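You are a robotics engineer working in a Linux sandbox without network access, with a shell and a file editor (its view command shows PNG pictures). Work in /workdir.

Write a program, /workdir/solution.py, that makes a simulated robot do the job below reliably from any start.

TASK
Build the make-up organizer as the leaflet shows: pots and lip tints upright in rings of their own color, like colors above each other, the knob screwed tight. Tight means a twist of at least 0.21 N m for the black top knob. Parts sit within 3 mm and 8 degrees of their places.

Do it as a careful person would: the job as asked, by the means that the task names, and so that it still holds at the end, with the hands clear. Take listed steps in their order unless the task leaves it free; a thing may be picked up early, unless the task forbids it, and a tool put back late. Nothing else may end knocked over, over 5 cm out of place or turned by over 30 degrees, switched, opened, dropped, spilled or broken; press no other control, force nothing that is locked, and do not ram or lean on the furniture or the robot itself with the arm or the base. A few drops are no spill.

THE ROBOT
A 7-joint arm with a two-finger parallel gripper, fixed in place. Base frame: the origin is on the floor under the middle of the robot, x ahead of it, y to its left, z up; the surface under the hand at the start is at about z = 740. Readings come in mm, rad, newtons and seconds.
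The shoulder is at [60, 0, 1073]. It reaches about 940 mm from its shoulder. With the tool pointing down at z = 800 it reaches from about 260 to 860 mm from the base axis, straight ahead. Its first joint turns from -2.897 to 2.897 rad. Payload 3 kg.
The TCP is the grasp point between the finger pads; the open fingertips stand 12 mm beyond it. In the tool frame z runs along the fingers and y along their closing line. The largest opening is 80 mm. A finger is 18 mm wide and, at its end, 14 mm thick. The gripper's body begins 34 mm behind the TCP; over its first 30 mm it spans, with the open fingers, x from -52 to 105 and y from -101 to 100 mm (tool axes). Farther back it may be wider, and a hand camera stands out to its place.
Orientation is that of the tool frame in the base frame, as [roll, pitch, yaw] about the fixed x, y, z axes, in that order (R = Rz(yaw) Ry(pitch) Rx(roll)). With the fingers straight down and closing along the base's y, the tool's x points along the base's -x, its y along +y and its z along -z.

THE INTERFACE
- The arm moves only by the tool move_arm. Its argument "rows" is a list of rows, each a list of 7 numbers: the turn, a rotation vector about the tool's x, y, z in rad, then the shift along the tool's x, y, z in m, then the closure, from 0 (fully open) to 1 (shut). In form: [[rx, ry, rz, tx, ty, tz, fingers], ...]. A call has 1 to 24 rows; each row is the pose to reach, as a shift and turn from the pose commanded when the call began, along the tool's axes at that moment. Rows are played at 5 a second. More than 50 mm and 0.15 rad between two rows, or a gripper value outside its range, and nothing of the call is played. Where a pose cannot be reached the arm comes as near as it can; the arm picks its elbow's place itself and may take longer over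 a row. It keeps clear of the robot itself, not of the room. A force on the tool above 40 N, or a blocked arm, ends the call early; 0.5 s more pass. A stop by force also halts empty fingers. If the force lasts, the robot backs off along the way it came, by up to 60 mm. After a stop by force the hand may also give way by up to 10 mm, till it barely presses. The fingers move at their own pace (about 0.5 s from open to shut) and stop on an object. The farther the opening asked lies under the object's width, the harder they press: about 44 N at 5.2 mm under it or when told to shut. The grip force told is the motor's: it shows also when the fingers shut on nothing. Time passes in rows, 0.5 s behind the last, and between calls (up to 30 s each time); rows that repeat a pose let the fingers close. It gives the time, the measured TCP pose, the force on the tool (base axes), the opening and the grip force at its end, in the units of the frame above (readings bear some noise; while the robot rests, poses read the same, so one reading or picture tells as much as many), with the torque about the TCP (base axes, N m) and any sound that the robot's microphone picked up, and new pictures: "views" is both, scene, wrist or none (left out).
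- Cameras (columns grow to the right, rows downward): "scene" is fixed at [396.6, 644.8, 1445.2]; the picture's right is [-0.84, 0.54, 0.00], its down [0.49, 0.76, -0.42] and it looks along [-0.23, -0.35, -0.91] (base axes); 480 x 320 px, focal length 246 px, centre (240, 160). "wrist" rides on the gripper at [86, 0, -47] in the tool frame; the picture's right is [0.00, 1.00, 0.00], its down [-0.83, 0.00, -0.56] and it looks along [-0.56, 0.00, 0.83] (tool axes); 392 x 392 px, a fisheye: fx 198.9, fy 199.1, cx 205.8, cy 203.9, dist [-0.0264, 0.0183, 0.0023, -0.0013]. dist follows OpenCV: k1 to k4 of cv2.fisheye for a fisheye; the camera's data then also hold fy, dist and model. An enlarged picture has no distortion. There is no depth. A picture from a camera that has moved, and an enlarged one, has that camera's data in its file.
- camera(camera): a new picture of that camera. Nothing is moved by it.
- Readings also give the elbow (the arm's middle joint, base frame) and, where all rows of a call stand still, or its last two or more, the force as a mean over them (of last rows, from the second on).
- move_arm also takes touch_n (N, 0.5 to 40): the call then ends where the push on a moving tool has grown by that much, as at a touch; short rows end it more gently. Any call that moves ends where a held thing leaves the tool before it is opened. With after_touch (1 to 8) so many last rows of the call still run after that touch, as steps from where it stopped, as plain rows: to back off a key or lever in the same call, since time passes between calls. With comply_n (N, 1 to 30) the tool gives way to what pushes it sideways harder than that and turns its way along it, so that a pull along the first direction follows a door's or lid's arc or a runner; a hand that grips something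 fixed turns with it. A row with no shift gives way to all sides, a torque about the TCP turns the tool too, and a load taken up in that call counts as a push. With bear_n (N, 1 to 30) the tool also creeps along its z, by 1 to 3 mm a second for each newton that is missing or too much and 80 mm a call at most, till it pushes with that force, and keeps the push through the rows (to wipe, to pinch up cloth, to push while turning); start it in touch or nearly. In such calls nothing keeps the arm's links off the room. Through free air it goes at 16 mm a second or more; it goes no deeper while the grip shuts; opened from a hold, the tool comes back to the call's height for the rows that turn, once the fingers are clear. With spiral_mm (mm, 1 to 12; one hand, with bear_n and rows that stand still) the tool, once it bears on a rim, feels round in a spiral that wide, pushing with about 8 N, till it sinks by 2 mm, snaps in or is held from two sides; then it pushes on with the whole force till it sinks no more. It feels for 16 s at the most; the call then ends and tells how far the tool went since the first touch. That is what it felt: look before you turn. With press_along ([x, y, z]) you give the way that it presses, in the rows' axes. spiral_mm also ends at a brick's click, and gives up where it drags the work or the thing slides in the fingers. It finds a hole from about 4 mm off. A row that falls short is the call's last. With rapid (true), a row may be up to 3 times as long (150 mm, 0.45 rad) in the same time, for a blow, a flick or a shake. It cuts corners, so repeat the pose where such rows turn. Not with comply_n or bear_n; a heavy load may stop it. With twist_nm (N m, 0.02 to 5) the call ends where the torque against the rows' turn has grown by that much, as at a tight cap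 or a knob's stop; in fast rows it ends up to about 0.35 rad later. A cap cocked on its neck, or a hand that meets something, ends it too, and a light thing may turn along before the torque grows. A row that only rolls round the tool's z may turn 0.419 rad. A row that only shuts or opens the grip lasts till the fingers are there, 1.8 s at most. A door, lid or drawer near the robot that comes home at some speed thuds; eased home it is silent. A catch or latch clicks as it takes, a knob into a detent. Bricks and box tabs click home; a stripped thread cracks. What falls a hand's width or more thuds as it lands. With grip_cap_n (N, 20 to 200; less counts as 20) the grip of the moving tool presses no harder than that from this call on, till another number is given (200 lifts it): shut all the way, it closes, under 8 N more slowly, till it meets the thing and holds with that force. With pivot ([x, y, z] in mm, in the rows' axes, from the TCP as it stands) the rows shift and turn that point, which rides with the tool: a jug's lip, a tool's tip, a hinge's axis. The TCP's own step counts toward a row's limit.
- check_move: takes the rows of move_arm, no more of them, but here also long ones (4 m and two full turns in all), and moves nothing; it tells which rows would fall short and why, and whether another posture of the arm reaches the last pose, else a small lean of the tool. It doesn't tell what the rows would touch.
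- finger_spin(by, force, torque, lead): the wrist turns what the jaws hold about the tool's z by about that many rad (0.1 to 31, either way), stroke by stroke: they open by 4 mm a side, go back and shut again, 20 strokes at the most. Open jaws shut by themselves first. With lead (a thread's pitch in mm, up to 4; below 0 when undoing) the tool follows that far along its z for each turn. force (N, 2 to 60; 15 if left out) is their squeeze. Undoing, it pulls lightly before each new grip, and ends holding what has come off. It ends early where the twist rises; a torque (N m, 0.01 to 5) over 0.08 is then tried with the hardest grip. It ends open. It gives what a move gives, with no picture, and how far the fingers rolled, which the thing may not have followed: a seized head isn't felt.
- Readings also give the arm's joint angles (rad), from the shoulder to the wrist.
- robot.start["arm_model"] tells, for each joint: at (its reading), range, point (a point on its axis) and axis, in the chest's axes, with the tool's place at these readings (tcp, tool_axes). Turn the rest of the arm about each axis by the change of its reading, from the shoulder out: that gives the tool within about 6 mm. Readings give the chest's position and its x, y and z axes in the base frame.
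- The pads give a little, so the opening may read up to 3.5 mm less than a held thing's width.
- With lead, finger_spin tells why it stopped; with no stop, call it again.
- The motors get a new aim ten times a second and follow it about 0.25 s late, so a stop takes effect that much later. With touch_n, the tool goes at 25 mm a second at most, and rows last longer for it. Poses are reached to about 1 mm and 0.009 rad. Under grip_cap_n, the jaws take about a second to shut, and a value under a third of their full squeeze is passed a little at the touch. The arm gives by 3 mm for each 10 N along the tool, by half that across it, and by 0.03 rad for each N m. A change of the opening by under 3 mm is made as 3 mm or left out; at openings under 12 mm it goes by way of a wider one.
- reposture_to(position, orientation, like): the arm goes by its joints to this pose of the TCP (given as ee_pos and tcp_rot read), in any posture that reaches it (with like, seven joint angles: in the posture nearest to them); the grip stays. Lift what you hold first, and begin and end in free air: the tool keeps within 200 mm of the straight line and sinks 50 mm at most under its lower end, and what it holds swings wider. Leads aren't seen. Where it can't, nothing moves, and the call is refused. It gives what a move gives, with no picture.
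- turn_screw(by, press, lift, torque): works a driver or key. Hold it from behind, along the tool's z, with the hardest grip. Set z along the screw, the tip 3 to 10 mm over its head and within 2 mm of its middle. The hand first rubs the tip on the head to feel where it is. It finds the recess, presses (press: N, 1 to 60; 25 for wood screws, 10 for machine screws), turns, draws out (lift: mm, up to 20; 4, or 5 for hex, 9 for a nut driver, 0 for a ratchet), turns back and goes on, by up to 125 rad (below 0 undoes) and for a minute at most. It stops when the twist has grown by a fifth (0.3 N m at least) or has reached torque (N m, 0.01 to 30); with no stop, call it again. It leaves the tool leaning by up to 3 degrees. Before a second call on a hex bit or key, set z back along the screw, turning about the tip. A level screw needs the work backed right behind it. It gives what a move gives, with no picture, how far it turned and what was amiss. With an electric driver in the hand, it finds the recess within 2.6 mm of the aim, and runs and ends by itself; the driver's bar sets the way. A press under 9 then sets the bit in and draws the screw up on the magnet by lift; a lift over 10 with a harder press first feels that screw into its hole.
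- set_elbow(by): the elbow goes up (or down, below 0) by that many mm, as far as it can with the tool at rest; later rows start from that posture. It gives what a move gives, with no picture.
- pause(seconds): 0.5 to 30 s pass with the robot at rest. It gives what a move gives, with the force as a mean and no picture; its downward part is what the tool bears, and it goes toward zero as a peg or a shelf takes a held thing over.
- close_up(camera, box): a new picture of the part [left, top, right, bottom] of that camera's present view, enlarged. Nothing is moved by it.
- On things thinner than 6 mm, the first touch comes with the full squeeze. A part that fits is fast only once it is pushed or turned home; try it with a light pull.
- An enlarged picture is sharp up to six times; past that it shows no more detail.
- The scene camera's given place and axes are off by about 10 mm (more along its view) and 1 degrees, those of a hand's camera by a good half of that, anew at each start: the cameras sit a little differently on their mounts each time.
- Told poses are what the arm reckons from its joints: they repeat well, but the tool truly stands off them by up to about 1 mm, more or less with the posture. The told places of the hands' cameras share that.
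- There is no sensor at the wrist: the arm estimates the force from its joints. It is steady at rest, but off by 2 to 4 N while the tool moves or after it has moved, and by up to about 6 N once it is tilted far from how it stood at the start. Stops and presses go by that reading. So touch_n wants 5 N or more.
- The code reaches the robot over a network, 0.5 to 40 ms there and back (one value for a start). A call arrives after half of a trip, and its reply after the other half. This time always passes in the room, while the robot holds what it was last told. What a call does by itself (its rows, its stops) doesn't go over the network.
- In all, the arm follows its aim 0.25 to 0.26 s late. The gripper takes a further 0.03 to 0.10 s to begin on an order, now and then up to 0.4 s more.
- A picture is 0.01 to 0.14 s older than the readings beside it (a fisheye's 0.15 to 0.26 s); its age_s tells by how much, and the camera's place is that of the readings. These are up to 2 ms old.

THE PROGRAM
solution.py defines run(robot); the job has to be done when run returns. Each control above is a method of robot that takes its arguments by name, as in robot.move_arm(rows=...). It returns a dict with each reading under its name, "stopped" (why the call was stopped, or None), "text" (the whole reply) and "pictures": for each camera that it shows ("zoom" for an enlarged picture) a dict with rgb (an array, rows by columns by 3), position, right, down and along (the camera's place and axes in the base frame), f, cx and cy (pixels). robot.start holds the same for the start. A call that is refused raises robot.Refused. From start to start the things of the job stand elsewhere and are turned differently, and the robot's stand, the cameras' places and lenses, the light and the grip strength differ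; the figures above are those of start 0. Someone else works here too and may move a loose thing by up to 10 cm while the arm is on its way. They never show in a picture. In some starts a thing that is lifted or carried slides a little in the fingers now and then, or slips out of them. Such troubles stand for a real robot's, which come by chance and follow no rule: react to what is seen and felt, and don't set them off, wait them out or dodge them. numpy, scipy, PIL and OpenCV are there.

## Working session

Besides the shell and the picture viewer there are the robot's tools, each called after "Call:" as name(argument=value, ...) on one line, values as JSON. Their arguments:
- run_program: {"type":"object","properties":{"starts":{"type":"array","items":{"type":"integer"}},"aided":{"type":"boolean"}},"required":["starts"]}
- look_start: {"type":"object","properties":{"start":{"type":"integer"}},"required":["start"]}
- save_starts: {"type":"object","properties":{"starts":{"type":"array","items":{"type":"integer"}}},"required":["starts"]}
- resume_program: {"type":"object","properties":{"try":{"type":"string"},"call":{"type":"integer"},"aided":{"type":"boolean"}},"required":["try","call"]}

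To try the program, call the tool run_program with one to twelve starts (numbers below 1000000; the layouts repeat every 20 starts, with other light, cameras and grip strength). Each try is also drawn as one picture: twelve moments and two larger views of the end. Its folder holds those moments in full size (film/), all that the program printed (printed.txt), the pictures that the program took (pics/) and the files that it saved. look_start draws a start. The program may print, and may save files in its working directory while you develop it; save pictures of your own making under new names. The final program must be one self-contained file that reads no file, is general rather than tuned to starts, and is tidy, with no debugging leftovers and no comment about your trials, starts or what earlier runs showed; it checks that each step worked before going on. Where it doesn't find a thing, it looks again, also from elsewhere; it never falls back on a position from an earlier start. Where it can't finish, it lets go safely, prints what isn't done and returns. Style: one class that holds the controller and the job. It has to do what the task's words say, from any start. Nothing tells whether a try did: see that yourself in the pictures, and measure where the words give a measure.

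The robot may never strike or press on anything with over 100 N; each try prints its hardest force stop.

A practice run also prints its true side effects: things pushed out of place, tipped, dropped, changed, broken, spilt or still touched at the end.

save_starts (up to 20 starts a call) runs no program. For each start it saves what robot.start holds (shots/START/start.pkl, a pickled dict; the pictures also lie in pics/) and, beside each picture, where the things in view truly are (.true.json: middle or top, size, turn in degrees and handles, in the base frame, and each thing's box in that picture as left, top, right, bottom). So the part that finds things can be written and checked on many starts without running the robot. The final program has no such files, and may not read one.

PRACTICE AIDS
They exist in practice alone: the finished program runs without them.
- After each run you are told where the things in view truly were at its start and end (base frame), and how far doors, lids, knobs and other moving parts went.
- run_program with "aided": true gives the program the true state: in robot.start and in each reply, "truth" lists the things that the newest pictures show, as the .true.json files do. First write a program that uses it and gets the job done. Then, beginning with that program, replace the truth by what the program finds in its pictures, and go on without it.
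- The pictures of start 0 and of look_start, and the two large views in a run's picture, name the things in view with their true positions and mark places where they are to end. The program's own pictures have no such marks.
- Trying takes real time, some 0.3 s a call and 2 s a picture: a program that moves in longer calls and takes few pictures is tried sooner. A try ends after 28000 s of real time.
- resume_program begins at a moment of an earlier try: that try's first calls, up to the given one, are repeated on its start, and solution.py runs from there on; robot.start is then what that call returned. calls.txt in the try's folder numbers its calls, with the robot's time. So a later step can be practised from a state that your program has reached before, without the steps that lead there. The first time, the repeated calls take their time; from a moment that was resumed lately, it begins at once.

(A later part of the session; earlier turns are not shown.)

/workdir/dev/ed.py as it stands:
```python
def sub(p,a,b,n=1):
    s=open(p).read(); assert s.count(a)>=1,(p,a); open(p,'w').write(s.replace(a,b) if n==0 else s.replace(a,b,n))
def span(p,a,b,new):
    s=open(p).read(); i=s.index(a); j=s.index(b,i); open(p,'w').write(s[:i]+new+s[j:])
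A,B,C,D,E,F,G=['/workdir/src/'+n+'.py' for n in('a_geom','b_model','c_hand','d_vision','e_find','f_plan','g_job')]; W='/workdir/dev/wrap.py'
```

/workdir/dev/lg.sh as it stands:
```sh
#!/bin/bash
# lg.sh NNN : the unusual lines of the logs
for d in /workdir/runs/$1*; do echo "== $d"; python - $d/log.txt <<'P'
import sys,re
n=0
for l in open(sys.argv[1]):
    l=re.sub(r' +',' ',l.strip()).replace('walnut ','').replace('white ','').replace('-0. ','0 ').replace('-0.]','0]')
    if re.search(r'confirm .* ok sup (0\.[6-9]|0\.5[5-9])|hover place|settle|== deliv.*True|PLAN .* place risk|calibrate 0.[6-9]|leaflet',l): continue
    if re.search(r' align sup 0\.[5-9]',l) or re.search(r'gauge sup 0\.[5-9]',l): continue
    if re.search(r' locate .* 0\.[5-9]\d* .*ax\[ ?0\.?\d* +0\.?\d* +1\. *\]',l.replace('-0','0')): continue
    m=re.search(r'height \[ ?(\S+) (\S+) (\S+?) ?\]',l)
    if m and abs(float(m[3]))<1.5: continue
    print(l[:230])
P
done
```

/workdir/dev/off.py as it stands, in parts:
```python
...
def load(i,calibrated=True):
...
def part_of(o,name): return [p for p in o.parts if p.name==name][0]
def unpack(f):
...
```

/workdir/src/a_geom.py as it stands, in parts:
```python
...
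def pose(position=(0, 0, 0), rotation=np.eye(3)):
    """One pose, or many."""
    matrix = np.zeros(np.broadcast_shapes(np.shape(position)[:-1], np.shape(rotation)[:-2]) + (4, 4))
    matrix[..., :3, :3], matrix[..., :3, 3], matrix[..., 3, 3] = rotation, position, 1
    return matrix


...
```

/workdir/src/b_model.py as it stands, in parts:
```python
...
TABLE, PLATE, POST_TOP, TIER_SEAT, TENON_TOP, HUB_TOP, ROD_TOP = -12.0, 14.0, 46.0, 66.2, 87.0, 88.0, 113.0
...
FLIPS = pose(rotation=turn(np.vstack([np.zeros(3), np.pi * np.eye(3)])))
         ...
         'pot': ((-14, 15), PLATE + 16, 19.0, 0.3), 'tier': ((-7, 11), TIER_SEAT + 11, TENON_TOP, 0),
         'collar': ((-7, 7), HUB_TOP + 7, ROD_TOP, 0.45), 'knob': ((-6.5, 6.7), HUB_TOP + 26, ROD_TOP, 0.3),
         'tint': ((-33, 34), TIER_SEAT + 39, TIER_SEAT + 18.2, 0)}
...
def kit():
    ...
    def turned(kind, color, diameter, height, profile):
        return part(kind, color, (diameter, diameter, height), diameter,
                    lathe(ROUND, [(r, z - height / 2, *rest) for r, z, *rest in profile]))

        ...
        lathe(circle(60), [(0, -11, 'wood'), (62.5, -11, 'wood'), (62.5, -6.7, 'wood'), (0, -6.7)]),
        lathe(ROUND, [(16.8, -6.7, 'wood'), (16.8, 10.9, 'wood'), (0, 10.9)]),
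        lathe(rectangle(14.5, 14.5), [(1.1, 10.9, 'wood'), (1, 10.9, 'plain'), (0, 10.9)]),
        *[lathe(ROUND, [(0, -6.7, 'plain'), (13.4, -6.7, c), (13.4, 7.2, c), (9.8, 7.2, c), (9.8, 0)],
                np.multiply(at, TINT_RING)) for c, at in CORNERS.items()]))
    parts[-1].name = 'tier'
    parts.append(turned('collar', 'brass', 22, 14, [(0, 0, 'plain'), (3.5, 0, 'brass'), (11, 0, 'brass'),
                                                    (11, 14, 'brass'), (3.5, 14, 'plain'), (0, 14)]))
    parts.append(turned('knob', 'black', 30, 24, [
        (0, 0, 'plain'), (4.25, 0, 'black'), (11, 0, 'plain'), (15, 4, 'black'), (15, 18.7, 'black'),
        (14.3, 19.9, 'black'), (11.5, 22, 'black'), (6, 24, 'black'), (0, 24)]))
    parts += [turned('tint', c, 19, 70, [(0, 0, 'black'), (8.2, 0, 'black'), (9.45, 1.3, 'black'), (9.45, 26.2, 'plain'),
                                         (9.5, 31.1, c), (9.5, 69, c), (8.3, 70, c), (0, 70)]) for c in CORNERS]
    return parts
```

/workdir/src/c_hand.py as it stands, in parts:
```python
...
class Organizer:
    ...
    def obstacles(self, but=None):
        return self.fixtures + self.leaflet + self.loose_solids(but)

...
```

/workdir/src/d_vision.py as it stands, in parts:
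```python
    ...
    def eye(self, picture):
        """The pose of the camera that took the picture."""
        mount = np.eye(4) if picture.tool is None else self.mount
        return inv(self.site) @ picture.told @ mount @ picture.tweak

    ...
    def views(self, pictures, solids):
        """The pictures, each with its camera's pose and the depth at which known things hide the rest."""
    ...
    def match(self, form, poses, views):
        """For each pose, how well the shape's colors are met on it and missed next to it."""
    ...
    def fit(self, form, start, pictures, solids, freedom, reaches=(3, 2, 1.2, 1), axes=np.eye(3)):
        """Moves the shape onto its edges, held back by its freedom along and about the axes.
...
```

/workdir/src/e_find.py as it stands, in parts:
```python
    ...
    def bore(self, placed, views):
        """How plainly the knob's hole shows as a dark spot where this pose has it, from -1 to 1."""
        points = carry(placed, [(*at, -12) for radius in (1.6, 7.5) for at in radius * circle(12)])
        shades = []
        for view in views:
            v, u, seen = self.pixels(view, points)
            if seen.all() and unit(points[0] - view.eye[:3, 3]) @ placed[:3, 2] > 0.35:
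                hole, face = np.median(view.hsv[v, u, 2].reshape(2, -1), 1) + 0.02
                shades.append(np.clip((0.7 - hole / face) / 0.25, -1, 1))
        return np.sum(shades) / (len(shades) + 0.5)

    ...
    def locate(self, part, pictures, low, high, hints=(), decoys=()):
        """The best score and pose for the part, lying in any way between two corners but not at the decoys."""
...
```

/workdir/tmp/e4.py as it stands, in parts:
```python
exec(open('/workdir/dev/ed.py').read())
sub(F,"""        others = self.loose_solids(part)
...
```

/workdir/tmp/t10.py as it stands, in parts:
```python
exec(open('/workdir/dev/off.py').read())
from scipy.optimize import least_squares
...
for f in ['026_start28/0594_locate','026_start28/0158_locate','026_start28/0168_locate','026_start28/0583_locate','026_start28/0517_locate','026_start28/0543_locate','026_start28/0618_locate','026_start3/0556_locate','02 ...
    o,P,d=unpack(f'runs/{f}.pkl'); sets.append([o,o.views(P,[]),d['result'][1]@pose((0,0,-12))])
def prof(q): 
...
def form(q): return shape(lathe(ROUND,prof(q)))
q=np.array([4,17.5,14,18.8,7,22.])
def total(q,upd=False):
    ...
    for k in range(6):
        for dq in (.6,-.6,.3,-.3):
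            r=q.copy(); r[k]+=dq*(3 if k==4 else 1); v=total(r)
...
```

View /workdir/tmp/a.png

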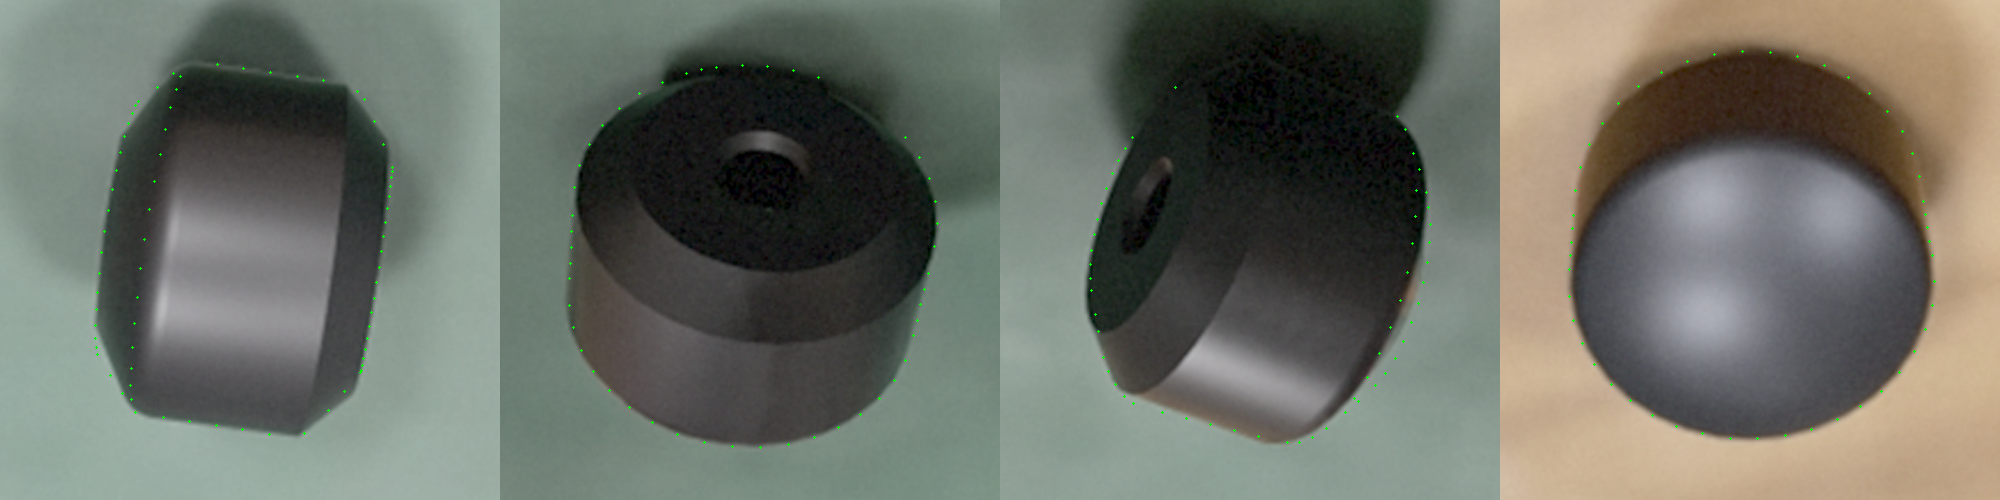

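```bash
cd /workdir && python - <<'E'
import pickle,glob,collections
c=collections.Counter(); ex={}
for f in glob.glob('runs/026_start*/*locate.pkl'):
    for t in pickle.load(open(f,'rb')).get('truth') or []:
        c[t['name']]+=1; ex[t['name']]=t
print(c)
for k in ex:
    if 'knob' in k or 'base' in k: print(ex[k])
E
for s in 28 3 6 7 10 11; do echo == $s; awk '/PLAN black knob place/{exit} {print}' runs/026_start$s/log.txt > tmp/l.txt; mkdir -p runs/tmpx; cp tmp/l.txt runs/tmpx/log.txt; dev/lg.sh tmpx | grep -vE "took|locate .* 0\.[5-9]|holders|spot_base|calibrate|knob|reposture|==.*runs" | cut -c1-170 | head -40; done; rm -r runs/tmpx
```

```text
Counter({'long side rail': 444, 'white divider': 444, 'red blush pot': 111, 'pink blush pot': 111, 'orange blush pot': 111, 'purple blush pot': 111, 'round upper tier': 111, 'brass collar': 111, 'red lip tint': 111, 'pink lip tint': 111})
== 28
104 t222 gauge SLID sup 0.58 d [-5.1 0 2.1] [ -1. -25. 0.] wide 0.69 [-5.1 0 2.1] [ -1. -25. 0.]
106 t225 hover upend [ 42. -450. 0.] lean -0.10 head -0
106 t225 height [ 0. 0.4 19.6] F [ 1.6 -1.1 -0.3] M [-0.12 0.39 0.04]
130 t270 gauge sup 0.31 d [ 0.3 -0.3 0.5] [0 -1. 0] wide 0.31 [ 0.2 -0.3 0.5] [0 -6. 0]
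130 t270 hover lie [ -87. -450. 4.] lean -0.55 head 150
130 t270 height [ 0.3 0.4 19.6] F [0.7 0.6 0.4] M [-0.33 0.04 -0.11]
186 t370 height [ 0.1 0.3 34.7] F [ 0.8 -0.8 1.2] M [-0.12 0.13 0.19]
187 t371 height [ 0.2 0.2 26.9] F [ 0.8 -0.4 2.2] M [-0.12 0.09 0.03]
188 t372 height [ 0.1 0.2 26.4] F [ 1.3 -0.1 -0.3] M [-0.22 0.11 -0.02]
189 t374 insert MISSED
192 t378 height [-0.2 -0.3 34.9] F [ 1.3 -1.1 0.9] M [-0.11 0.21 0.1 ]
211 t408 height [ 0.2 -0.3 34.7] F [ 1.4 1. -0.3] M [-0.38 0.2 0.05]
232 t441 height [ 0.1 0. 35.6] F [-0.1 -0.4 1.4] M [-0.13 -0.06 0.05]
251 t473 height [ 0.3 0.3 35.1] F [ 1. -0.6 -0.6] M [-0.16 0.2 0.21]
271 t501 height [-0.6 0.5 55.2] F [ 1. -0.1 0.7] M [-0.12 0.15 0.06]
293 t542 height [-0.1 0 54.9] F [ 1.3 1.1 -0.5] M [-0.14 0.01 0.14]
[308 move_arm] stopped in row 4: the held thing left the tool; the commanded pose is now the measured one | None |
308 t567 !! TROUBLE RuntimeError('the divider slipped out of the fingers')
346 t638 height [-0.2 -0.1 55.7] F [-0.4 -0.5 0.1] M [-0.08 0.13 0.13]
364 t680 height [0 0.1 55.7] F [ 1.6 -0.1 0.3] M [-0.3 0.13 0.11]
383 t715 height [ 0. -0.1 8.9] F [0 -0.4 0.4] M [-0.34 0.17 0.12]
402 t746 height [ 0.1 -0.5 7.8] F [ 0.8 -2.6 0.1] M [-0.06 0.22 0.05]
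422 t788 height [-0.1 -0.1 8.5] F [-0.1 -0.4 1.5] M [-0.11 -0.02 0.04]
442 t823 height [ 0. -0.3 8. ] F [-0.1 0.1 -1. ] M [-0.15 0.11 0.14]
462 t854 height [ 0.1 -0.1 23.1] F [-0.4 0.8 0.5] M [-0.14 0.1 0.14]
476 t875 align sup 0.00 [0. 0. 0.] [0. 0. 0.]
479 t880 height [0 0.1 28.2] F [ 2.1 -0.2 -0.2] M [-0.22 0.29 0.12]
496 t912 gauge SLID sup 0.54 d [-4.3 0. 3.1] [ 0. -398. 0.] wide 0.59 [-4.3 0. 3.1] [ 0. -398. 0.]
499 t918 gauge SLID sup 0.62 d [ 1.4 0.4 -1.5] [ 0 495. 0] wide 0.70 [ 1.4 0.4 -1.5] [ 0 495. 0]
502 t925 hover lie [ -44. -450. 3.] lean -0.47 head -60
502 t925 height [-0.4 0.4 19.6] F [ 1.4 -1.3 -1.2] M [-0.04 0.33 0.01]
527 t975 hover stand [ -44. -450. 2.] lean 0.86 head 60
527 t975 height [ 0.1 0.4 19.5] F [ 1.2 -1.6 -1.6] M [-0.44 0.24 -0.2 ]
555 t1034 gauge sup 0.28 d [ 0.3 -0.5 0.3] [0 0 0] wide 0.33 [ 0.5 -0.4 0.5] [0 44. 0]
555 t1034 hover lie [ -44. -360. 4.] lean -0.53 head 150
555 t1034 height [ 0.6 0.3 19.5] F [-0.1 0.4 0.6] M [-0.28 0.07 -0.05]
== 3
84 t141 locate tier 0.49 [ 88. -217.4 11. ] ax[0. 0. 1.] yaw-13.8 8.5s
105 t232 locate brass collar 0.42 [173.6 9.2 -1.1] ax[ 1. -0.07 0. ] yaw85.7 25.7s
116 t276 PLAN brass collar stand none 0.2s
117 t276 PLAN brass collar lie risk 6.3 w22 at [0 0. 8.] lean -0.13 head -2 0.9s
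128 t302 hover lie [-44. 360. -1.] lean -0.13 head -150
128 t302 height [-0.6 0.1 20.2] F [ 0.9 -0.5 -0.5] M [-0.04 -0.2 -0.03]
142 t327 == delivered brass collar lie False [-44.1 359.5 -0.4] ax[-0.87 -0.5 0. ] yaw-60.1
143 t327 PLAN brass collar stand risk 7.7 w22 at [-3.9 0 9. ] lean -0.25 head -150 2.0s
153 t351 gauge SLID sup 0.70 d [-1.8 0.2 1.5] [ 0. 137. 0.] wide 0.81 [-1.8 0.2 1.5] [ 0. 137. 0.] TRUE[ 2.1 0.2 -3. ] tilt 154/162
155 t354 hover stand [-44. 405. -2.] lean 0.87 head 150
155 t354 height [ 0. 0. 19.8] F [1.1 0.6 3.4] M [-0.17 0.17 -0.28]
171 t386 == delivered brass collar stand False [-45.1 406.5 -2.8] ax[0.01 0.01 1. ] yaw-123.1
187 t419 height [ 0.7 0.1 35. ] F [ 1.3 -2.1 1. ] M [ 0.16 0.11 -0.07]
188 t420 height [ 0.2 0.1 27.3] F [ 0.1 -0.2 1. ] M [ 0.05 -0.11 0.11]
189 t421 height [ 0.2 0.1 26.9] F [-1.2 -1.1 2.6] M [ 0.18 -0.06 -0.21]
190 t422 insert MISSED
194 t428 height [ 0. -0.1 35.1] F [ 1.1 -1.3 0.2] M [-0.01 -0.13 -0.09]
204 t443 confirm rail ok sup 0.53 match 0.28 d [-1.9 0.1 0. ] 2
214 t459 height [-0.5 -0.3 35.2] F [ 1.1 -2. 0.4] M [-0.04 -0.09 0.05]
235 t495 height [ 0.2 0.1 34.8] F [ 0.6 -0.6 0 ] M [-0.11 -0.06 -0.03]
236 t497 height [ 0.4 -0.2 17.9] F [ 1.2 -1.9 -0.7] M [ 0.21 -0.22 0.05]
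258 t537 height [-0.2 0.1 34.7] F [ 0. -1.4 0 ] M [ 0.22 -0.22 -0.16]
281 t576 height [0 -0.1 54.3] F [ 1.4 -3.5 -0.7] M [ 0.42 0.06 -0.15]
282 t579 height [ 0.1 -0.6 27.4] F [ 1.8 -0.8 0.2] M [0.34 0.2 0.03]
301 t611 height [0 -0.2 55.5] F [ 0.4 -1.6 -1.6] M [ 0.11 -0.08 0.04]
319 t648 height [ 0.3 0.2 55.1] F [ 1.5 -1.5 1.4] M [ 0.08 0.09 -0.23]
340 t697 height [-0.2 0.2 55.6] F [ 0.6 -1.8 1.1] M [ 0.09 -0.1 0.03]
358 t738 align sup 0.49 [0.1 0.2 0.3] [ 0. -1. -1.]
359 t740 height [ 0.3 -0.1 7.5] F [ 1.2 -1.8 0.9] M [ 0.09 -0.18 0.02]
379 t775 height [0.1 0.2 8.7] F [-1.1 -0.9 -0.9] M [-0.16 -0.27 0 ]
400 t814 height [ 0.3 0 7.8] F [ 1.6 -2.5 -0.5] M [ 0.13 0.1 -0.17]
405 t818 PLAN red pot stand risk 6.9 w40 at [-6.1 0 9.5] lean -0.25 head 4 1.3s
416 t841 hover stand [-130. -360. 9.] lean 1.02 head -0
416 t841 height [ 1.5 0.3 20.2] F [ 0.4 -3.8 -4.2] M [ 0.16 0.19 -0.27]
429 t862 == delivered red pot stand False [-127.9 -359.9 3.8] ax[ 0. 0 1.] yaw-83.8
446 t896 height [ 0.2 -0.2 8.4] F [ 1.5 -1.3 0.5] M [-0.08 -0.04 -0.2 ]
464 t927 height [-0.4 -0.7 23.2] F [ 2.3 0. -0.2] M [-0.21 0.01 -0.2 ]
483 t962 height [-0.1 -0.3 27.8] F [ 0.7 -4. 0.9] M [ 0.42 -0.22 -0.13]
== 6
87 t150 locate tier 0.49 [ 82.4 -190.2 11.2] ax[0 0. 1.] yaw90.0 8.4s
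128 t299 height [-0.1 -0.3 34.5] F [ 1.9 -0.8 -0.2] M [0.21 0.35 0.01]
146 t330 height [-0.2 0 34.7] F [ 1. -1. 0.7] M [ 0.08 0.17 -0.04]
167 t368 height [ 0.2 -0.8 34.4] F [1.2 0.1 0.8] M [ 0.12 0.13 -0.17]
191 t413 height [ 0.3 -0.7 35.1] F [ 1.3 -0.7 0 ] M [-0.06 0.29 -0.2 ]
192 t414 height [ 0.3 0.7 25.6] F [ 0.9 -1.1 -0.2] M [ 0.1 0.18 -0.14]
193 t416 height [ 0.6 0.5 10.4] F [1.6 0.2 0. ] M [-0.04 0.34 -0.09]
214 t448 height [ 0.5 0.4 55.4] F [ 0.5 -0.9 0 ] M [-0.02 0.18 -0.02]
234 t480 height [-0.1 0.1 55.1] F [ 0.6 -0.1 0.4] M [-0.08 0.22 0.11]
256 t519 height [ 0.1 -0.2 55.2] F [ 0.9 -0.4 0.4] M [0.03 0.3 0.08]
276 t562 height [ 0.3 0.3 55.5] F [1.3 0.4 0.9] M [-0.06 0.29 -0.03]
292 t594 hover stand [ -44. -360. 4.] lean -0.11 head -90
292 t594 height [ 1. 1.9 18.3] F [ 0.2 -0.2 0.5] M [-0.13 -0.08 -0.09]
306 t616 == delivered red pot place False [ -42.6 -358.8 3.9] ax[0 0 1.] yaw-23.7
324 t656 height [0.6 0.1 8. ] F [ 0.2 -0.8 -0.5] M [-0.07 -0.07 0.01]
344 t694 height [ 0.2 -0.1 7.9] F [ 0.4 -0.5 0 ] M [-0.01 0.06 0.03]
362 t726 gauge SLID sup 0.30 d [0.7 0.3 6.9] [ -7. -10. 2.] wide 0.64 [0.8 0.3 6.8] [-8. -5. 1.] TRUE[-0.7 0.3 -1.1] tilt 2/1
367 t734 height [ 0.8 -0.3 8.5] F [ 0.6 -0.6 0.2] M [-0.13 0.08 0.01]
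384 t764 height [-0.1 0 7.4] F [ 3. -0.7 -0.1] M [-0.06 0.31 -0.02]
404 t795 height [ 0.1 0.1 23.6] F [ 1.6 -0.6 -0.8] M [-0.06 0.3 -0.12]
419 t824 gauge SLID sup 0.73 d [ 1.7 -0.3 0 ] [ 0 -33. 0] wide 0.80 [ 1.7 -0.3 0 ] [ 0 -33. 0] TRUE[ 0.2 0.5 -1.5] tilt 2/2
424 t831 height [ 0.2 0.4 28.1] F [ 0.8 0.6 -0.2] M [-0.11 0.21 -0.08]
== 7
94 t184 locate rail 0.49 [ 65.2 145.4 15.3] ax[ 0. 0. -1.] yaw0.1 61.7s
118 t268 height [0 0.5 35.3] F [ 0. -0.1 -0.6] M [ 0.08 -0.02 -0.02]
137 t298 height [ 0.4 0.2 35.2] F [-0.6 0. -1.4] M [ 0.01 -0.06 0.03]
157 t331 height [-0.1 0.1 35.3] F [-1.8 -0.6 0 ] M [-0.04 -0.05 -0.04]
177 t365 height [-0.4 0.6 36.2] F [-2.2 0.5 -2.1] M [ 0.06 -0.19 -0.02]
197 t397 height [ 0.1 -0.1 54.9] F [ 0.2 -0.5 -0.4] M [0.11 0.18 0.11]
217 t432 height [ 0.7 -0.1 54.7] F [-1.8 1.1 0.2] M [-0.05 -0.08 0.11]
238 t472 height [-0.1 -0.1 55. ] F [-0.8 0.7 -0.6] M [-0.04 -0.02 0.08]
257 t511 height [-0.1 0.4 54.7] F [-0.4 0.1 -0.9] M [ 0.09 0.08 -0.01]
261 t518 confirm divider ok sup 0.54 match 0.00 d [-0.1 1.1 0. ] -25
276 t552 height [-0.1 0 7.6] F [-0.4 0. -2.1] M [0.07 0.2 0.04]
294 t580 height [0. 0.2 7.6] F [-0.6 0.6 -2.1] M [-0.04 0.1 0.1 ]
314 t614 height [-0.2 1. 8. ] F [-0.8 0. -1.6] M [ 0.15 -0.06 0.08]
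318 t618 PLAN orange pot stand none 0.2s
319 t618 PLAN orange pot lie risk 5.5 w32.0 at [ 0. 0. 10.] lean -0.00 head 86 0.8s
329 t636 hover lie [-130. -360. 8.] lean 0.00 head 60
329 t636 height [ 1.1 -0.1 18.2] F [ 0.1 2.1 -2.6] M [-0.01 0.05 0.08]
344 t664 == delivered orange pot lie False [-128.3 -360.7 8.3] ax[-0.87 0.49 0. ] yaw-119.6
345 t664 PLAN orange pot stand risk 6.6 w40 at [-5.8 0 8.3] lean -0.38 head -30 2.7s
355 t686 hover stand [-130. -360. 9.] lean 0.90 head -0
355 t686 height [ 1.5 0.3 19.9] F [-3.1 0.6 -2.2] M [-0.17 0.14 -0.08]
368 t707 == delivered orange pot stand False [-128.4 -359.8 4.2] ax[ 0. 0 1.] yaw-91.9
383 t737 height [-0.1 0. 7.7] F [-0.6 -0.6 -1.1] M [0.13 0.21 0.02]
402 t766 height [ 0.1 -0.2 23.6] F [-1. 0.4 -2.4] M [ 0.04 0.01 -0.03]
419 t792 height [ 0.5 -0.5 28.3] F [ 0.6 -1.1 -3. ] M [0.13 0.03 0.1 ]
== 10
91 t180 PLAN brass collar stand none 0.2s
91 t180 PLAN brass collar lie none 0.3s
91 t180 PLAN brass collar upend none 0.2s
91 t180 plan_drag None None 1.9s
91 t180 DRAG brass collar False [174.4 102.4 -1.2] ax[1. 0.02 0. ] yaw91.0
91 t180 !! TROUBLE RuntimeError('the brass collar cannot be gripped')
125 t249 gauge SLID sup 0.70 d [-0.8 0 -1.4] [ 0 -21. 0] wide 0.78 [-0.8 0 -1.4] [ 0 -21. 0] TRUE[ 1.2 -0.2 0.3] tilt 0/1
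130 t259 height [ 0.2 0.5 34.9] F [-0.5 0.1 0.1] M [0.02 0.01 0.12]
146 t285 gauge SLID sup 0.69 d [ 0.3 0.2 -2.6] [ -3. -28. 0] wide 0.77 [ 0.3 0.2 -2.6] [ -3. -28. 0] TRUE[ 0. -0.5 1.4] tilt 0/2
151 t292 height [ 0.6 0. 34.8] F [0.1 1.6 0.6] M [-0.19 -0.11 0.01]
152 t295 height [ 0.8 -0.4 1.8] F [-0.7 1.1 2. ] M [-0.01 -0.11 0.1 ]
155 t298 confirm rail ok sup 0.52 match 0.15 d [ 1.1 -0.2 0. ] -4
171 t326 height [ 0.6 0.3 35.4] F [-0.6 1. 0.1] M [-0.01 -0.13 0.06]
191 t361 height [-0.5 -0.6 34.9] F [0.1 1.3 0.6] M [0.01 0.01 0.14]
212 t397 height [ 0. 0. 54.9] F [0.4 0.9 0.5] M [-0.1 0.03 0.12]
232 t431 height [-0.3 -0.3 54.7] F [-0.1 -0.8 0. ] M [0.14 0.04 0.24]
250 t466 gauge SLID sup 0.65 d [-0.3 -0.3 1.4] [ 1. 39. -2.] wide 0.81 [ 1.9 -0.5 -1. ] [ 0. 89. -3.] TRUE[ 0.3 0.5 -1.4] tilt 3/2
256 t479 height [ 0.2 0 54.7] F [ 0. 0.7 -1.3] M [0.08 0.04 0.13]
274 t515 height [ 0.1 -0.1 54.9] F [1.1 0.6 0.2] M [ 0.04 0.06 -0.02]
293 t548 height [ 0.5 -0.2 8.5] F [0.6 0.9 0.8] M [-0.04 0.08 0.08]
314 t584 height [-0.5 -0.4 8.1] F [1.8 0.7 1.2] M [-0.01 0.14 0.13]
315 t585 height [-0.3 -0.1 4.9] F [ 1.1 -0.5 3.4] M [0.11 0.13 0.2 ]
316 t586 height [ 0. -0.2 4.6] F [0.2 0.8 1.8] M [-0.06 -0.05 0.2 ]
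[317 move_arm] stopped in row 2: it sank and bears again, or is held from two sides; the commanded pose is now the measured one | None | ([440.1, 499.7, 801.1], '0]]; sto
317 t601 height [1. 0.4 4.8] F [-0.3 -1.7 0.5] M [0.14 0.07 0.15]
318 t602 insert MISSED
320 t604 gauge SLID sup 0.19 d [ 1.8 -0.3 4. ] [ 0. 0. 0] wide 0.83 [ 1.8 -0.3 4. ] [ 0. 0. 0] TRUE[-1.1 0.3 -0.6] tilt 0/0
322 t607 gauge SLID sup 0.23 d [0.6 0.1 5.7] [0 1. 0.] wide 0.83 [0.7 0.1 5.7] [0 0 0.] TRUE[-1.4 0.5 -0.4] tilt 0/0
326 t613 height [0.2 0.1 8.2] F [0.9 0.4 0.4] M [0.17 0.06 0.07]
345 t648 height [0.4 0.1 7.5] F [0.3 1.6 1.2] M [-0.08 -0.03 0.01]
350 t653 PLAN orange pot stand risk 7.1 w40 at [-5.8 0 8.4] lean -0.38 head -3 2.1s
363 t683 hover stand [-130. -225. 19.] lean 0.97 head -90
363 t683 height [-0.7 0.7 19.7] F [-2.5 0.6 0.3] M [-0.11 0. -0.24]
377 t704 == delivered orange pot stand False [-130.3 -228.1 16.2] ax[0 0. 1.] yaw37.7
392 t732 height [-0.3 -0.1 8.9] F [1.2 1.9 0.2] M [0.04 0.16 0.02]
409 t758 gauge SLID sup 0.35 d [0.8 0.3 1.7] [-11. 0 35.] wide 0.60 [0.8 0.3 1.7] [-11. 0 35.] TRUE[-0.4 -0.4 -1. ] tilt 0/1
411 t761 align sup 0.48 [ 0.1 -0.4 0.1] [0. 0. 2.]
414 t767 height [-0.4 -0.5 23.8] F [-0.4 2.1 1.4] M [-0.09 0.05 0.03]
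418 t772 PLAN brass collar stand none 0.2s
419 t772 PLAN brass collar lie risk 9.3 w22 at [-3.5 0 6.1] lean 0.50 head -179 1.0s
== 11
106 t238 PLAN brass collar stand none 0.2s
107 t238 PLAN brass collar lie risk 8.6 w22 at [0 0 8.] lean -0.00 head 0 0.9s
118 t277 hover lie [-130. 405. -1.] lean -0.00 head -150
118 t277 height [ 0.5 0.5 19.1] F [-0.6 -1.6 -1. ] M [ 0.03 -0.25 0.07]
134 t305 == delivered brass collar lie False [-128.2 405.3 -0.6] ax[-0.87 -0.49 0. ] yaw-60.8
135 t305 PLAN brass collar stand risk 7.8 w22 at [-3.9 0. 9. ] lean -0.25 head -151 1.5s
146 t331 gauge SLID sup 0.77 d [-2.1 -0.6 1.5] [ 0 110. -1.] wide 0.85 [-1.8 -0.6 1.4] [ 0 119. -1.] TRUE[ 1.4 0.4 -2.2] tilt 155/161
148 t334 hover stand [-130. 405. -1.] lean 0.76 head 150
148 t334 height [ 0.4 -0.6 19.7] F [-0.1 -0.5 -1. ] M [-0.17 -0.16 0.03]
164 t366 == delivered brass collar stand False [-132.7 406.6 -4.1] ax[ 0. 0 1.] yaw-110.1
179 t400 height [-0.9 -0.1 34.6] F [ 2.2 -0.2 1.4] M [-0.06 0.09 -0.08]
180 t401 height [-0.3 0.1 26.8] F [ 0.1 -2.5 -1.1] M [ 0.16 -0.15 0.03]
199 t433 height [-0.2 -0.3 35.4] F [-0.1 0.2 -1.6] M [ 0.1 -0.24 0.26]
221 t470 height [-0.2 0.4 35.4] F [ 1.1 -1.1 -1.6] M [ 0. 0 0.03]
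243 t506 height [0 -0.3 35.1] F [-0.4 0 -0.4] M [-0.05 -0.18 0.17]
268 t554 height [ 0.3 -0.5 55. ] F [ 0.9 -1.1 0.6] M [-0.03 -0.03 0.17]
288 t594 height [0 0. 55.3] F [0. 0. 0.] M [ 0.02 -0.04 0.05]
309 t632 height [ 0.1 0.2 55. ] F [ 1.5 0.1 -0.6] M [0.05 0.05 0.13]
329 t674 height [0 -0.1 55.5] F [0.2 0.2 0.6] M [-0.2 -0.15 0.13]
348 t711 height [-0.8 -0.6 7.7] F [0.2 1.2 0.5] M [-0.22 -0.04 0.1 ]
368 t746 height [0.2 0.2 7.4] F [ 0.8 -0.3 -0.6] M [-0.15 0.23 -0.1 ]
386 t781 gauge SLID sup 0.39 d [ 0.7 -0.1 -0.1] [ -4. -96. 0] wide 0.79 [ 0.8 -0.1 -0.2] [ -4. -97. 0.]
389 t788 hover stand [ -44. -360. 4.] lean -0.05 head 120
389 t788 height [-0.1 -0.2 20.4] F [ 0.7 -1.1 -1.2] M [-0.17 0 0.12]
403 t809 == delivered pink pot place False [ -43.4 -359.9 4.1] ax[0 0 1.] yaw-144.6
415 t837 height [0. 0.1 7.6] F [ 0.9 -0.8 1. ] M [-0.26 -0.15 0.02]
420 t841 PLAN orange pot stand risk 6.7 w40 at [-6.1 0 9.5] lean -0.25 head 1 1.1s
424 t851 confirm orange pot FAIL sup 0.02 match -0.77 d [-0.5 -1.4 0 ] -21
424 t851 !! TROUBLE RuntimeError('the orange pot is not where it was')
446 t884 PLAN orange pot stand risk 8.8 w40 at [-11.9 0 9.7] lean -0.12 head -82 0.7s
458 t909 hover stand [-130. -225. 21.] lean 1.13 head -90
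458 t909 height [ 0.7 0.1 20.3] F [ 0.3 -0.1 -0.4] M [ 0.11 -0.12 0.22]
471 t930 == delivered orange pot stand False [-129.7 -228.1 16.3] ax[0 0 1.] yaw174.7
487 t958 height [0.4 0.1 8.1] F [ 1. 0.9 -1.2] M [-0.34 0.04 -0.04]
504 t986 height [ 0.4 0.5 24. ] F [-0.8 0.6 0.1] M [-0.15 -0.12 0.05]
520 t1015 align sup 0.00 [0. 0. 0.] [0. 0. 0.]
522 t1018 height [-0.2 0. 27.8] F [ 1.9 -0.1 0.1] M [-0.08 0.04 0.17]
```

```bash
cd /workdir && python - <<'E'
exec(open('/workdir/dev/ed.py').read())
sub('/workdir/tmp/t10.py',"d['result'][1]@pose((0,0,-12))","d['result'][1]@(FLIPS[1] if f[-11:-7] in('0594','0583','0517') else np.eye(4))@pose((0,0,-11))")
sub('/workdir/tmp/t10.py',"q=np.array([4,17.5,14,18.8,7,22.])","q=np.array([4,17,14,18.6,8,22.])")
sub('/workdir/tmp/t10.py',"for dq in (.6,-.6,.3,-.3)","for dq in (.4,-.4,.2,-.2)")
E
python tmp/t10.py
```

```text
0.6571279009997734
[ 3.8 17.  14.  18.6  8.  22. ] 0.663
[ 3.8 17.  14.  18.6  8.  22. ] 0.663
[ 3.8 17.  14.  18.6  8.  22. ] 0.662
[ 3.8 17.  14.  18.6  8.  22. ] 0.663
[ -28.96 -372.04    3.11] [-0.86  0.51 -0.01]
[ -71.31 -462.05    2.79] [-0.87  0.5  -0.01]
[ -71.46 -461.96    2.96] [-0.86  0.51 -0.  ]
[ -28.93 -372.23    2.97] [-0.86  0.51 -0.  ]
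[ -38.99 -458.62    2.84] [-0.48  0.88 -0.  ]
[ -41.27 -445.53   10.24] [-0.  0. -1.]
[ -43.68 -355.94   10.34] [ 0. -0. -1.]
[  40.57 -222.66    0.14] [-0.    0.01  1.  ]
[  41.16 -222.35    0.15] [ 0.01 -0.01  1.  ]
[  38.74 -225.61    0.5 ] [-0.01  0.01  1.  ]
```

View /workdir/tmp/a.png

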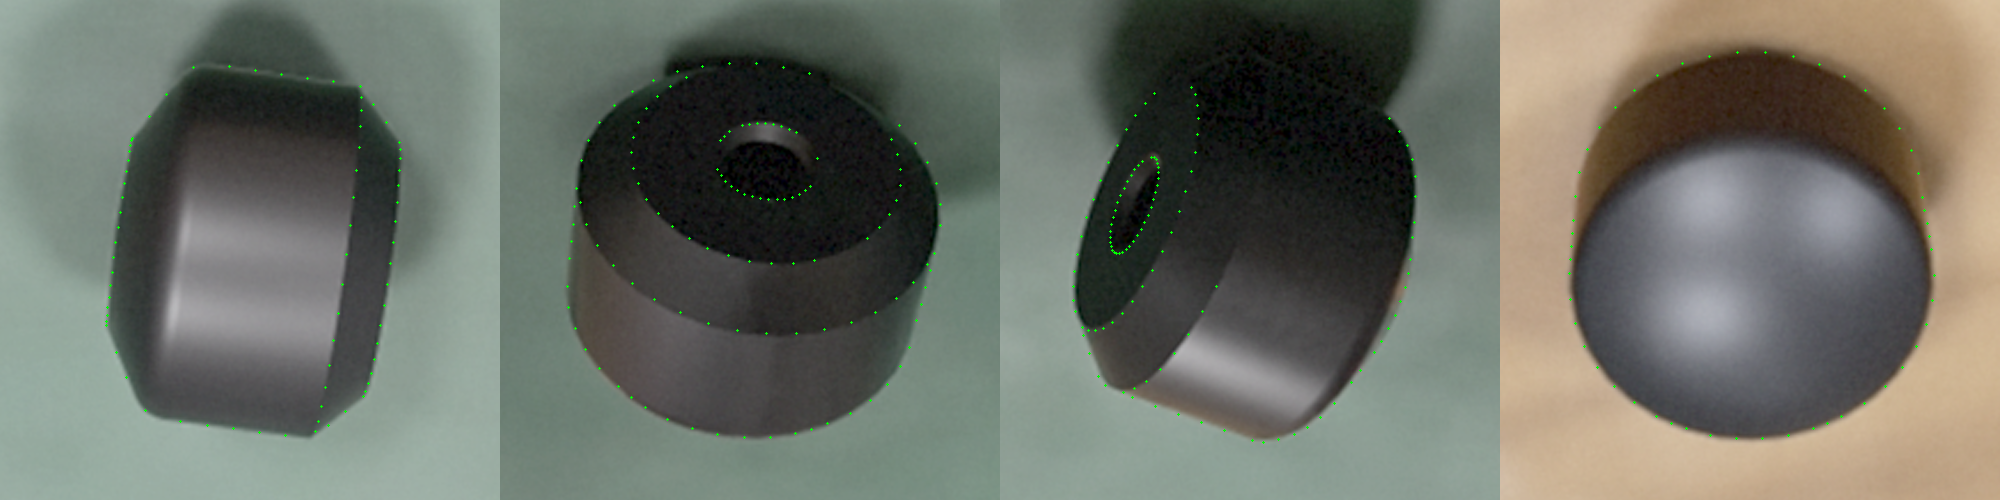

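```bash
cd /workdir && python - <<'E'
exec(open('/workdir/dev/ed.py').read())
span(B,"    parts.append(turned('knob'","    parts += [turned('tint'","""    parts.append(turned('knob', 'black', 30, 22, [(0, 0, 'plain'), (4.25, 0, 'black'), (11, 0, 'plain'), (15, 3.9, 'black'),
                                                  (15, 17, 'black'), (14, 18.6, 'black'), (8, 22, 'black'), (0, 22)]))
""")
sub(B,"'knob': ((-6.5, 6.7), HUB_TOP + 26, ROD_TOP, 0.3)","'knob': ((-7, 6.3), HUB_TOP + 25, ROD_TOP, 0.3)")
sub(E,"[(*at, -12) for radius","[(*at, -11) for radius")
E
cat > tmp/t11.py <<'E'
exec(open('/workdir/dev/off.py').read())
fs=[f for f in sorted(glob.glob('runs/026_start28/*locate.pkl'))+sorted(glob.glob('runs/026_start3/*locate.pkl'))[:9]+sorted(glob.glob('runs/026_start6/*locate.pkl'))[:8]+glob.glob('runs/02[35]*/*locate.pkl')]
for f in fs:
    o,P,d=unpack(f)
    if 'knob' not in d['part']: continue
    p=part_of(o,d['part']); p.pose=None; sol=o.obstacles(p); V=o.views(P,sol); t=time.time()
    sc,T=o.locate(p,P,*d['box'],d['hints'])
    if T is None: print(f,None); continue
    r=[]
    for S in(T,T@FLIPS[1]):
        F,sup=o.fit(p.shape,S,V,sol,np.repeat((3,.1),3),(4,3,2,1.2,1)); r+=[sup,o.match(p.shape,F[None],V)[0],o.bore(F,V)]
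    print(f[5:-11],round(sc,2),T[:3,3].round(),T[:3,2],np.array(r),round(time.time()-t,1))
E
python tmp/t11.py
```

```text
026_start28/0119 0.73 [  38. -449.   -1.] [-0.  0. -1.] [0.83 0.52 0.86 0.74 0.52 0.  ] 0.8
026_start28/0142 0.62 [ -81. -457.    3.] [-0.86  0.51 -0.  ] [ 0.54  0.61  0.08  0.41  0.66 -0.31] 3.2
026_start28/0158 0.67 [ -81. -457.    3.] [-0.87  0.5   0.  ] [ 0.61  0.63  0.    0.39  0.57 -0.64] 1.3
026_start28/0168 0.68 [ -81. -456.    3.] [-0.86  0.51  0.  ] [ 0.6   0.62  0.    0.3   0.58 -0.78] 1.0
026_start28/0517 0.69 [ -44. -449.    3.] [-0.48  0.88  0.  ] [ 0.63  0.62 -0.21  0.31  0.52 -0.67] 0.5
026_start28/0543 0.69 [ -41. -446.   -1.] [ 0.  0. -1.] [0.7  0.55 0.86 0.68 0.61 0.  ] 0.8
026_start28/0567 0.49 [ -38. -367.    3.] [ 0.29 -0.8   0.53] [ 0.39  0.6   0.    0.2   0.6  -0.67] 4.2
026_start28/0583 0.5 [ -42. -365.   -1.] [0. 0. 1.] [ 0.44  0.55  0.    0.31  0.48 -0.86] 7.9
026_start28/0594 0.6 [ -38. -367.    3.] [ 0.86 -0.52  0.  ] [ 0.52  0.63  0.    0.5   0.55 -0.19] 2.1
026_start28/0618 0.71 [ -44. -356.   -1.] [ 0. -0. -1.] [0.8  0.49 0.86 0.67 0.55 0.  ] 1.6
026_start28/0643 0.63 [ -38. -367.    3.] [-0.87  0.5  -0.  ] [ 0.51  0.62  0.13  0.38  0.65 -0.5 ] 4.6
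026_start3/0105 0.62 [124. -46.  11.] [-0. -0.  1.] [ 0.69  0.53  0.    0.32  0.59 -0.86] 4.5
026_start3/0556 0.67 [  41. -223.   11.] [-0.  0.  1.] [ 0.73  0.51  0.    0.28  0.55 -0.76] 0.4
026_start3/0629 0.7 [  41. -222.   11.] [ 0. -0.  1.] [ 0.73  0.54  0.    0.26  0.6  -0.8 ] 0.8
026_start3/0704 0.69 [  40. -222.   11.] [ 0. -0.  1.] [ 0.72  0.54  0.    0.26  0.59 -0.77] 0.5
026_start6/0111 0.6 [132. -64.  11.] [-0.  0.  1.] [ 0.61  0.54  0.    0.32  0.58 -0.71] 4.4
026_start6/0499 0.6 [  36. -222.   11.] [ 0. -0.  1.] [ 0.67  0.43  0.    0.32  0.47 -0.78] 3.3
026_start6/0518 0.55 [ 119. -186.   11.] [-0.  0.  1.] [ 0.72  0.35  0.    0.41  0.38 -0.69] 3.1
026_start6/0529 0.64 [ 119. -186.   11.] [-0.  0.  1.] [ 0.65  0.53  0.    0.36  0.59 -0.7 ] 1.0
026_start6/0566 0.59 [  32. -226.   11.] [ 0. -0.  1.] [ 0.58  0.49  0.    0.3   0.55 -0.69] 2.6
026_start6/0636 0.63 [  40. -223.   11.] [ 0. -0.  1.] [ 0.68  0.44  0.    0.32  0.48 -0.71] 1.0
025_start115/0110 0.48 [142.  -9.  11.] [-0. -0.  1.] [ 0.69  0.16  0.    0.29  0.23 -0.75] 5.0
023_start28/0106 0.6 [197. -71.  -1.] [-0.  0. -1.] [0.63 0.47 0.86 0.63 0.46 0.  ] 2.6
023_start28/0133 0.63 [196. -71.  -0.] [-0.  0. -1.] [0.77 0.4  0.86 0.67 0.49 0.  ] 0.7
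023_start28/0650 0.62 [196. -71.  -1.] [-0. -0. -1.] [0.68 0.47 0.86 0.7  0.47 0.  ] 5.8
023_start28/0661 0.6 [197. -71.  -0.] [-0.  0. -1.] [0.67 0.45 0.86 0.6  0.49 0.  ] 2.9
023_start28/0122 0.6 [196. -71.  -1.] [-0. -0. -1.] [0.7  0.43 0.86 0.71 0.5  0.  ] 7.6
025_start23/0114 0.55 [124. -47.  11.] [ 0. -0.  1.] [ 0.63  0.35  0.    0.34  0.35 -0.7 ] 2.8
```

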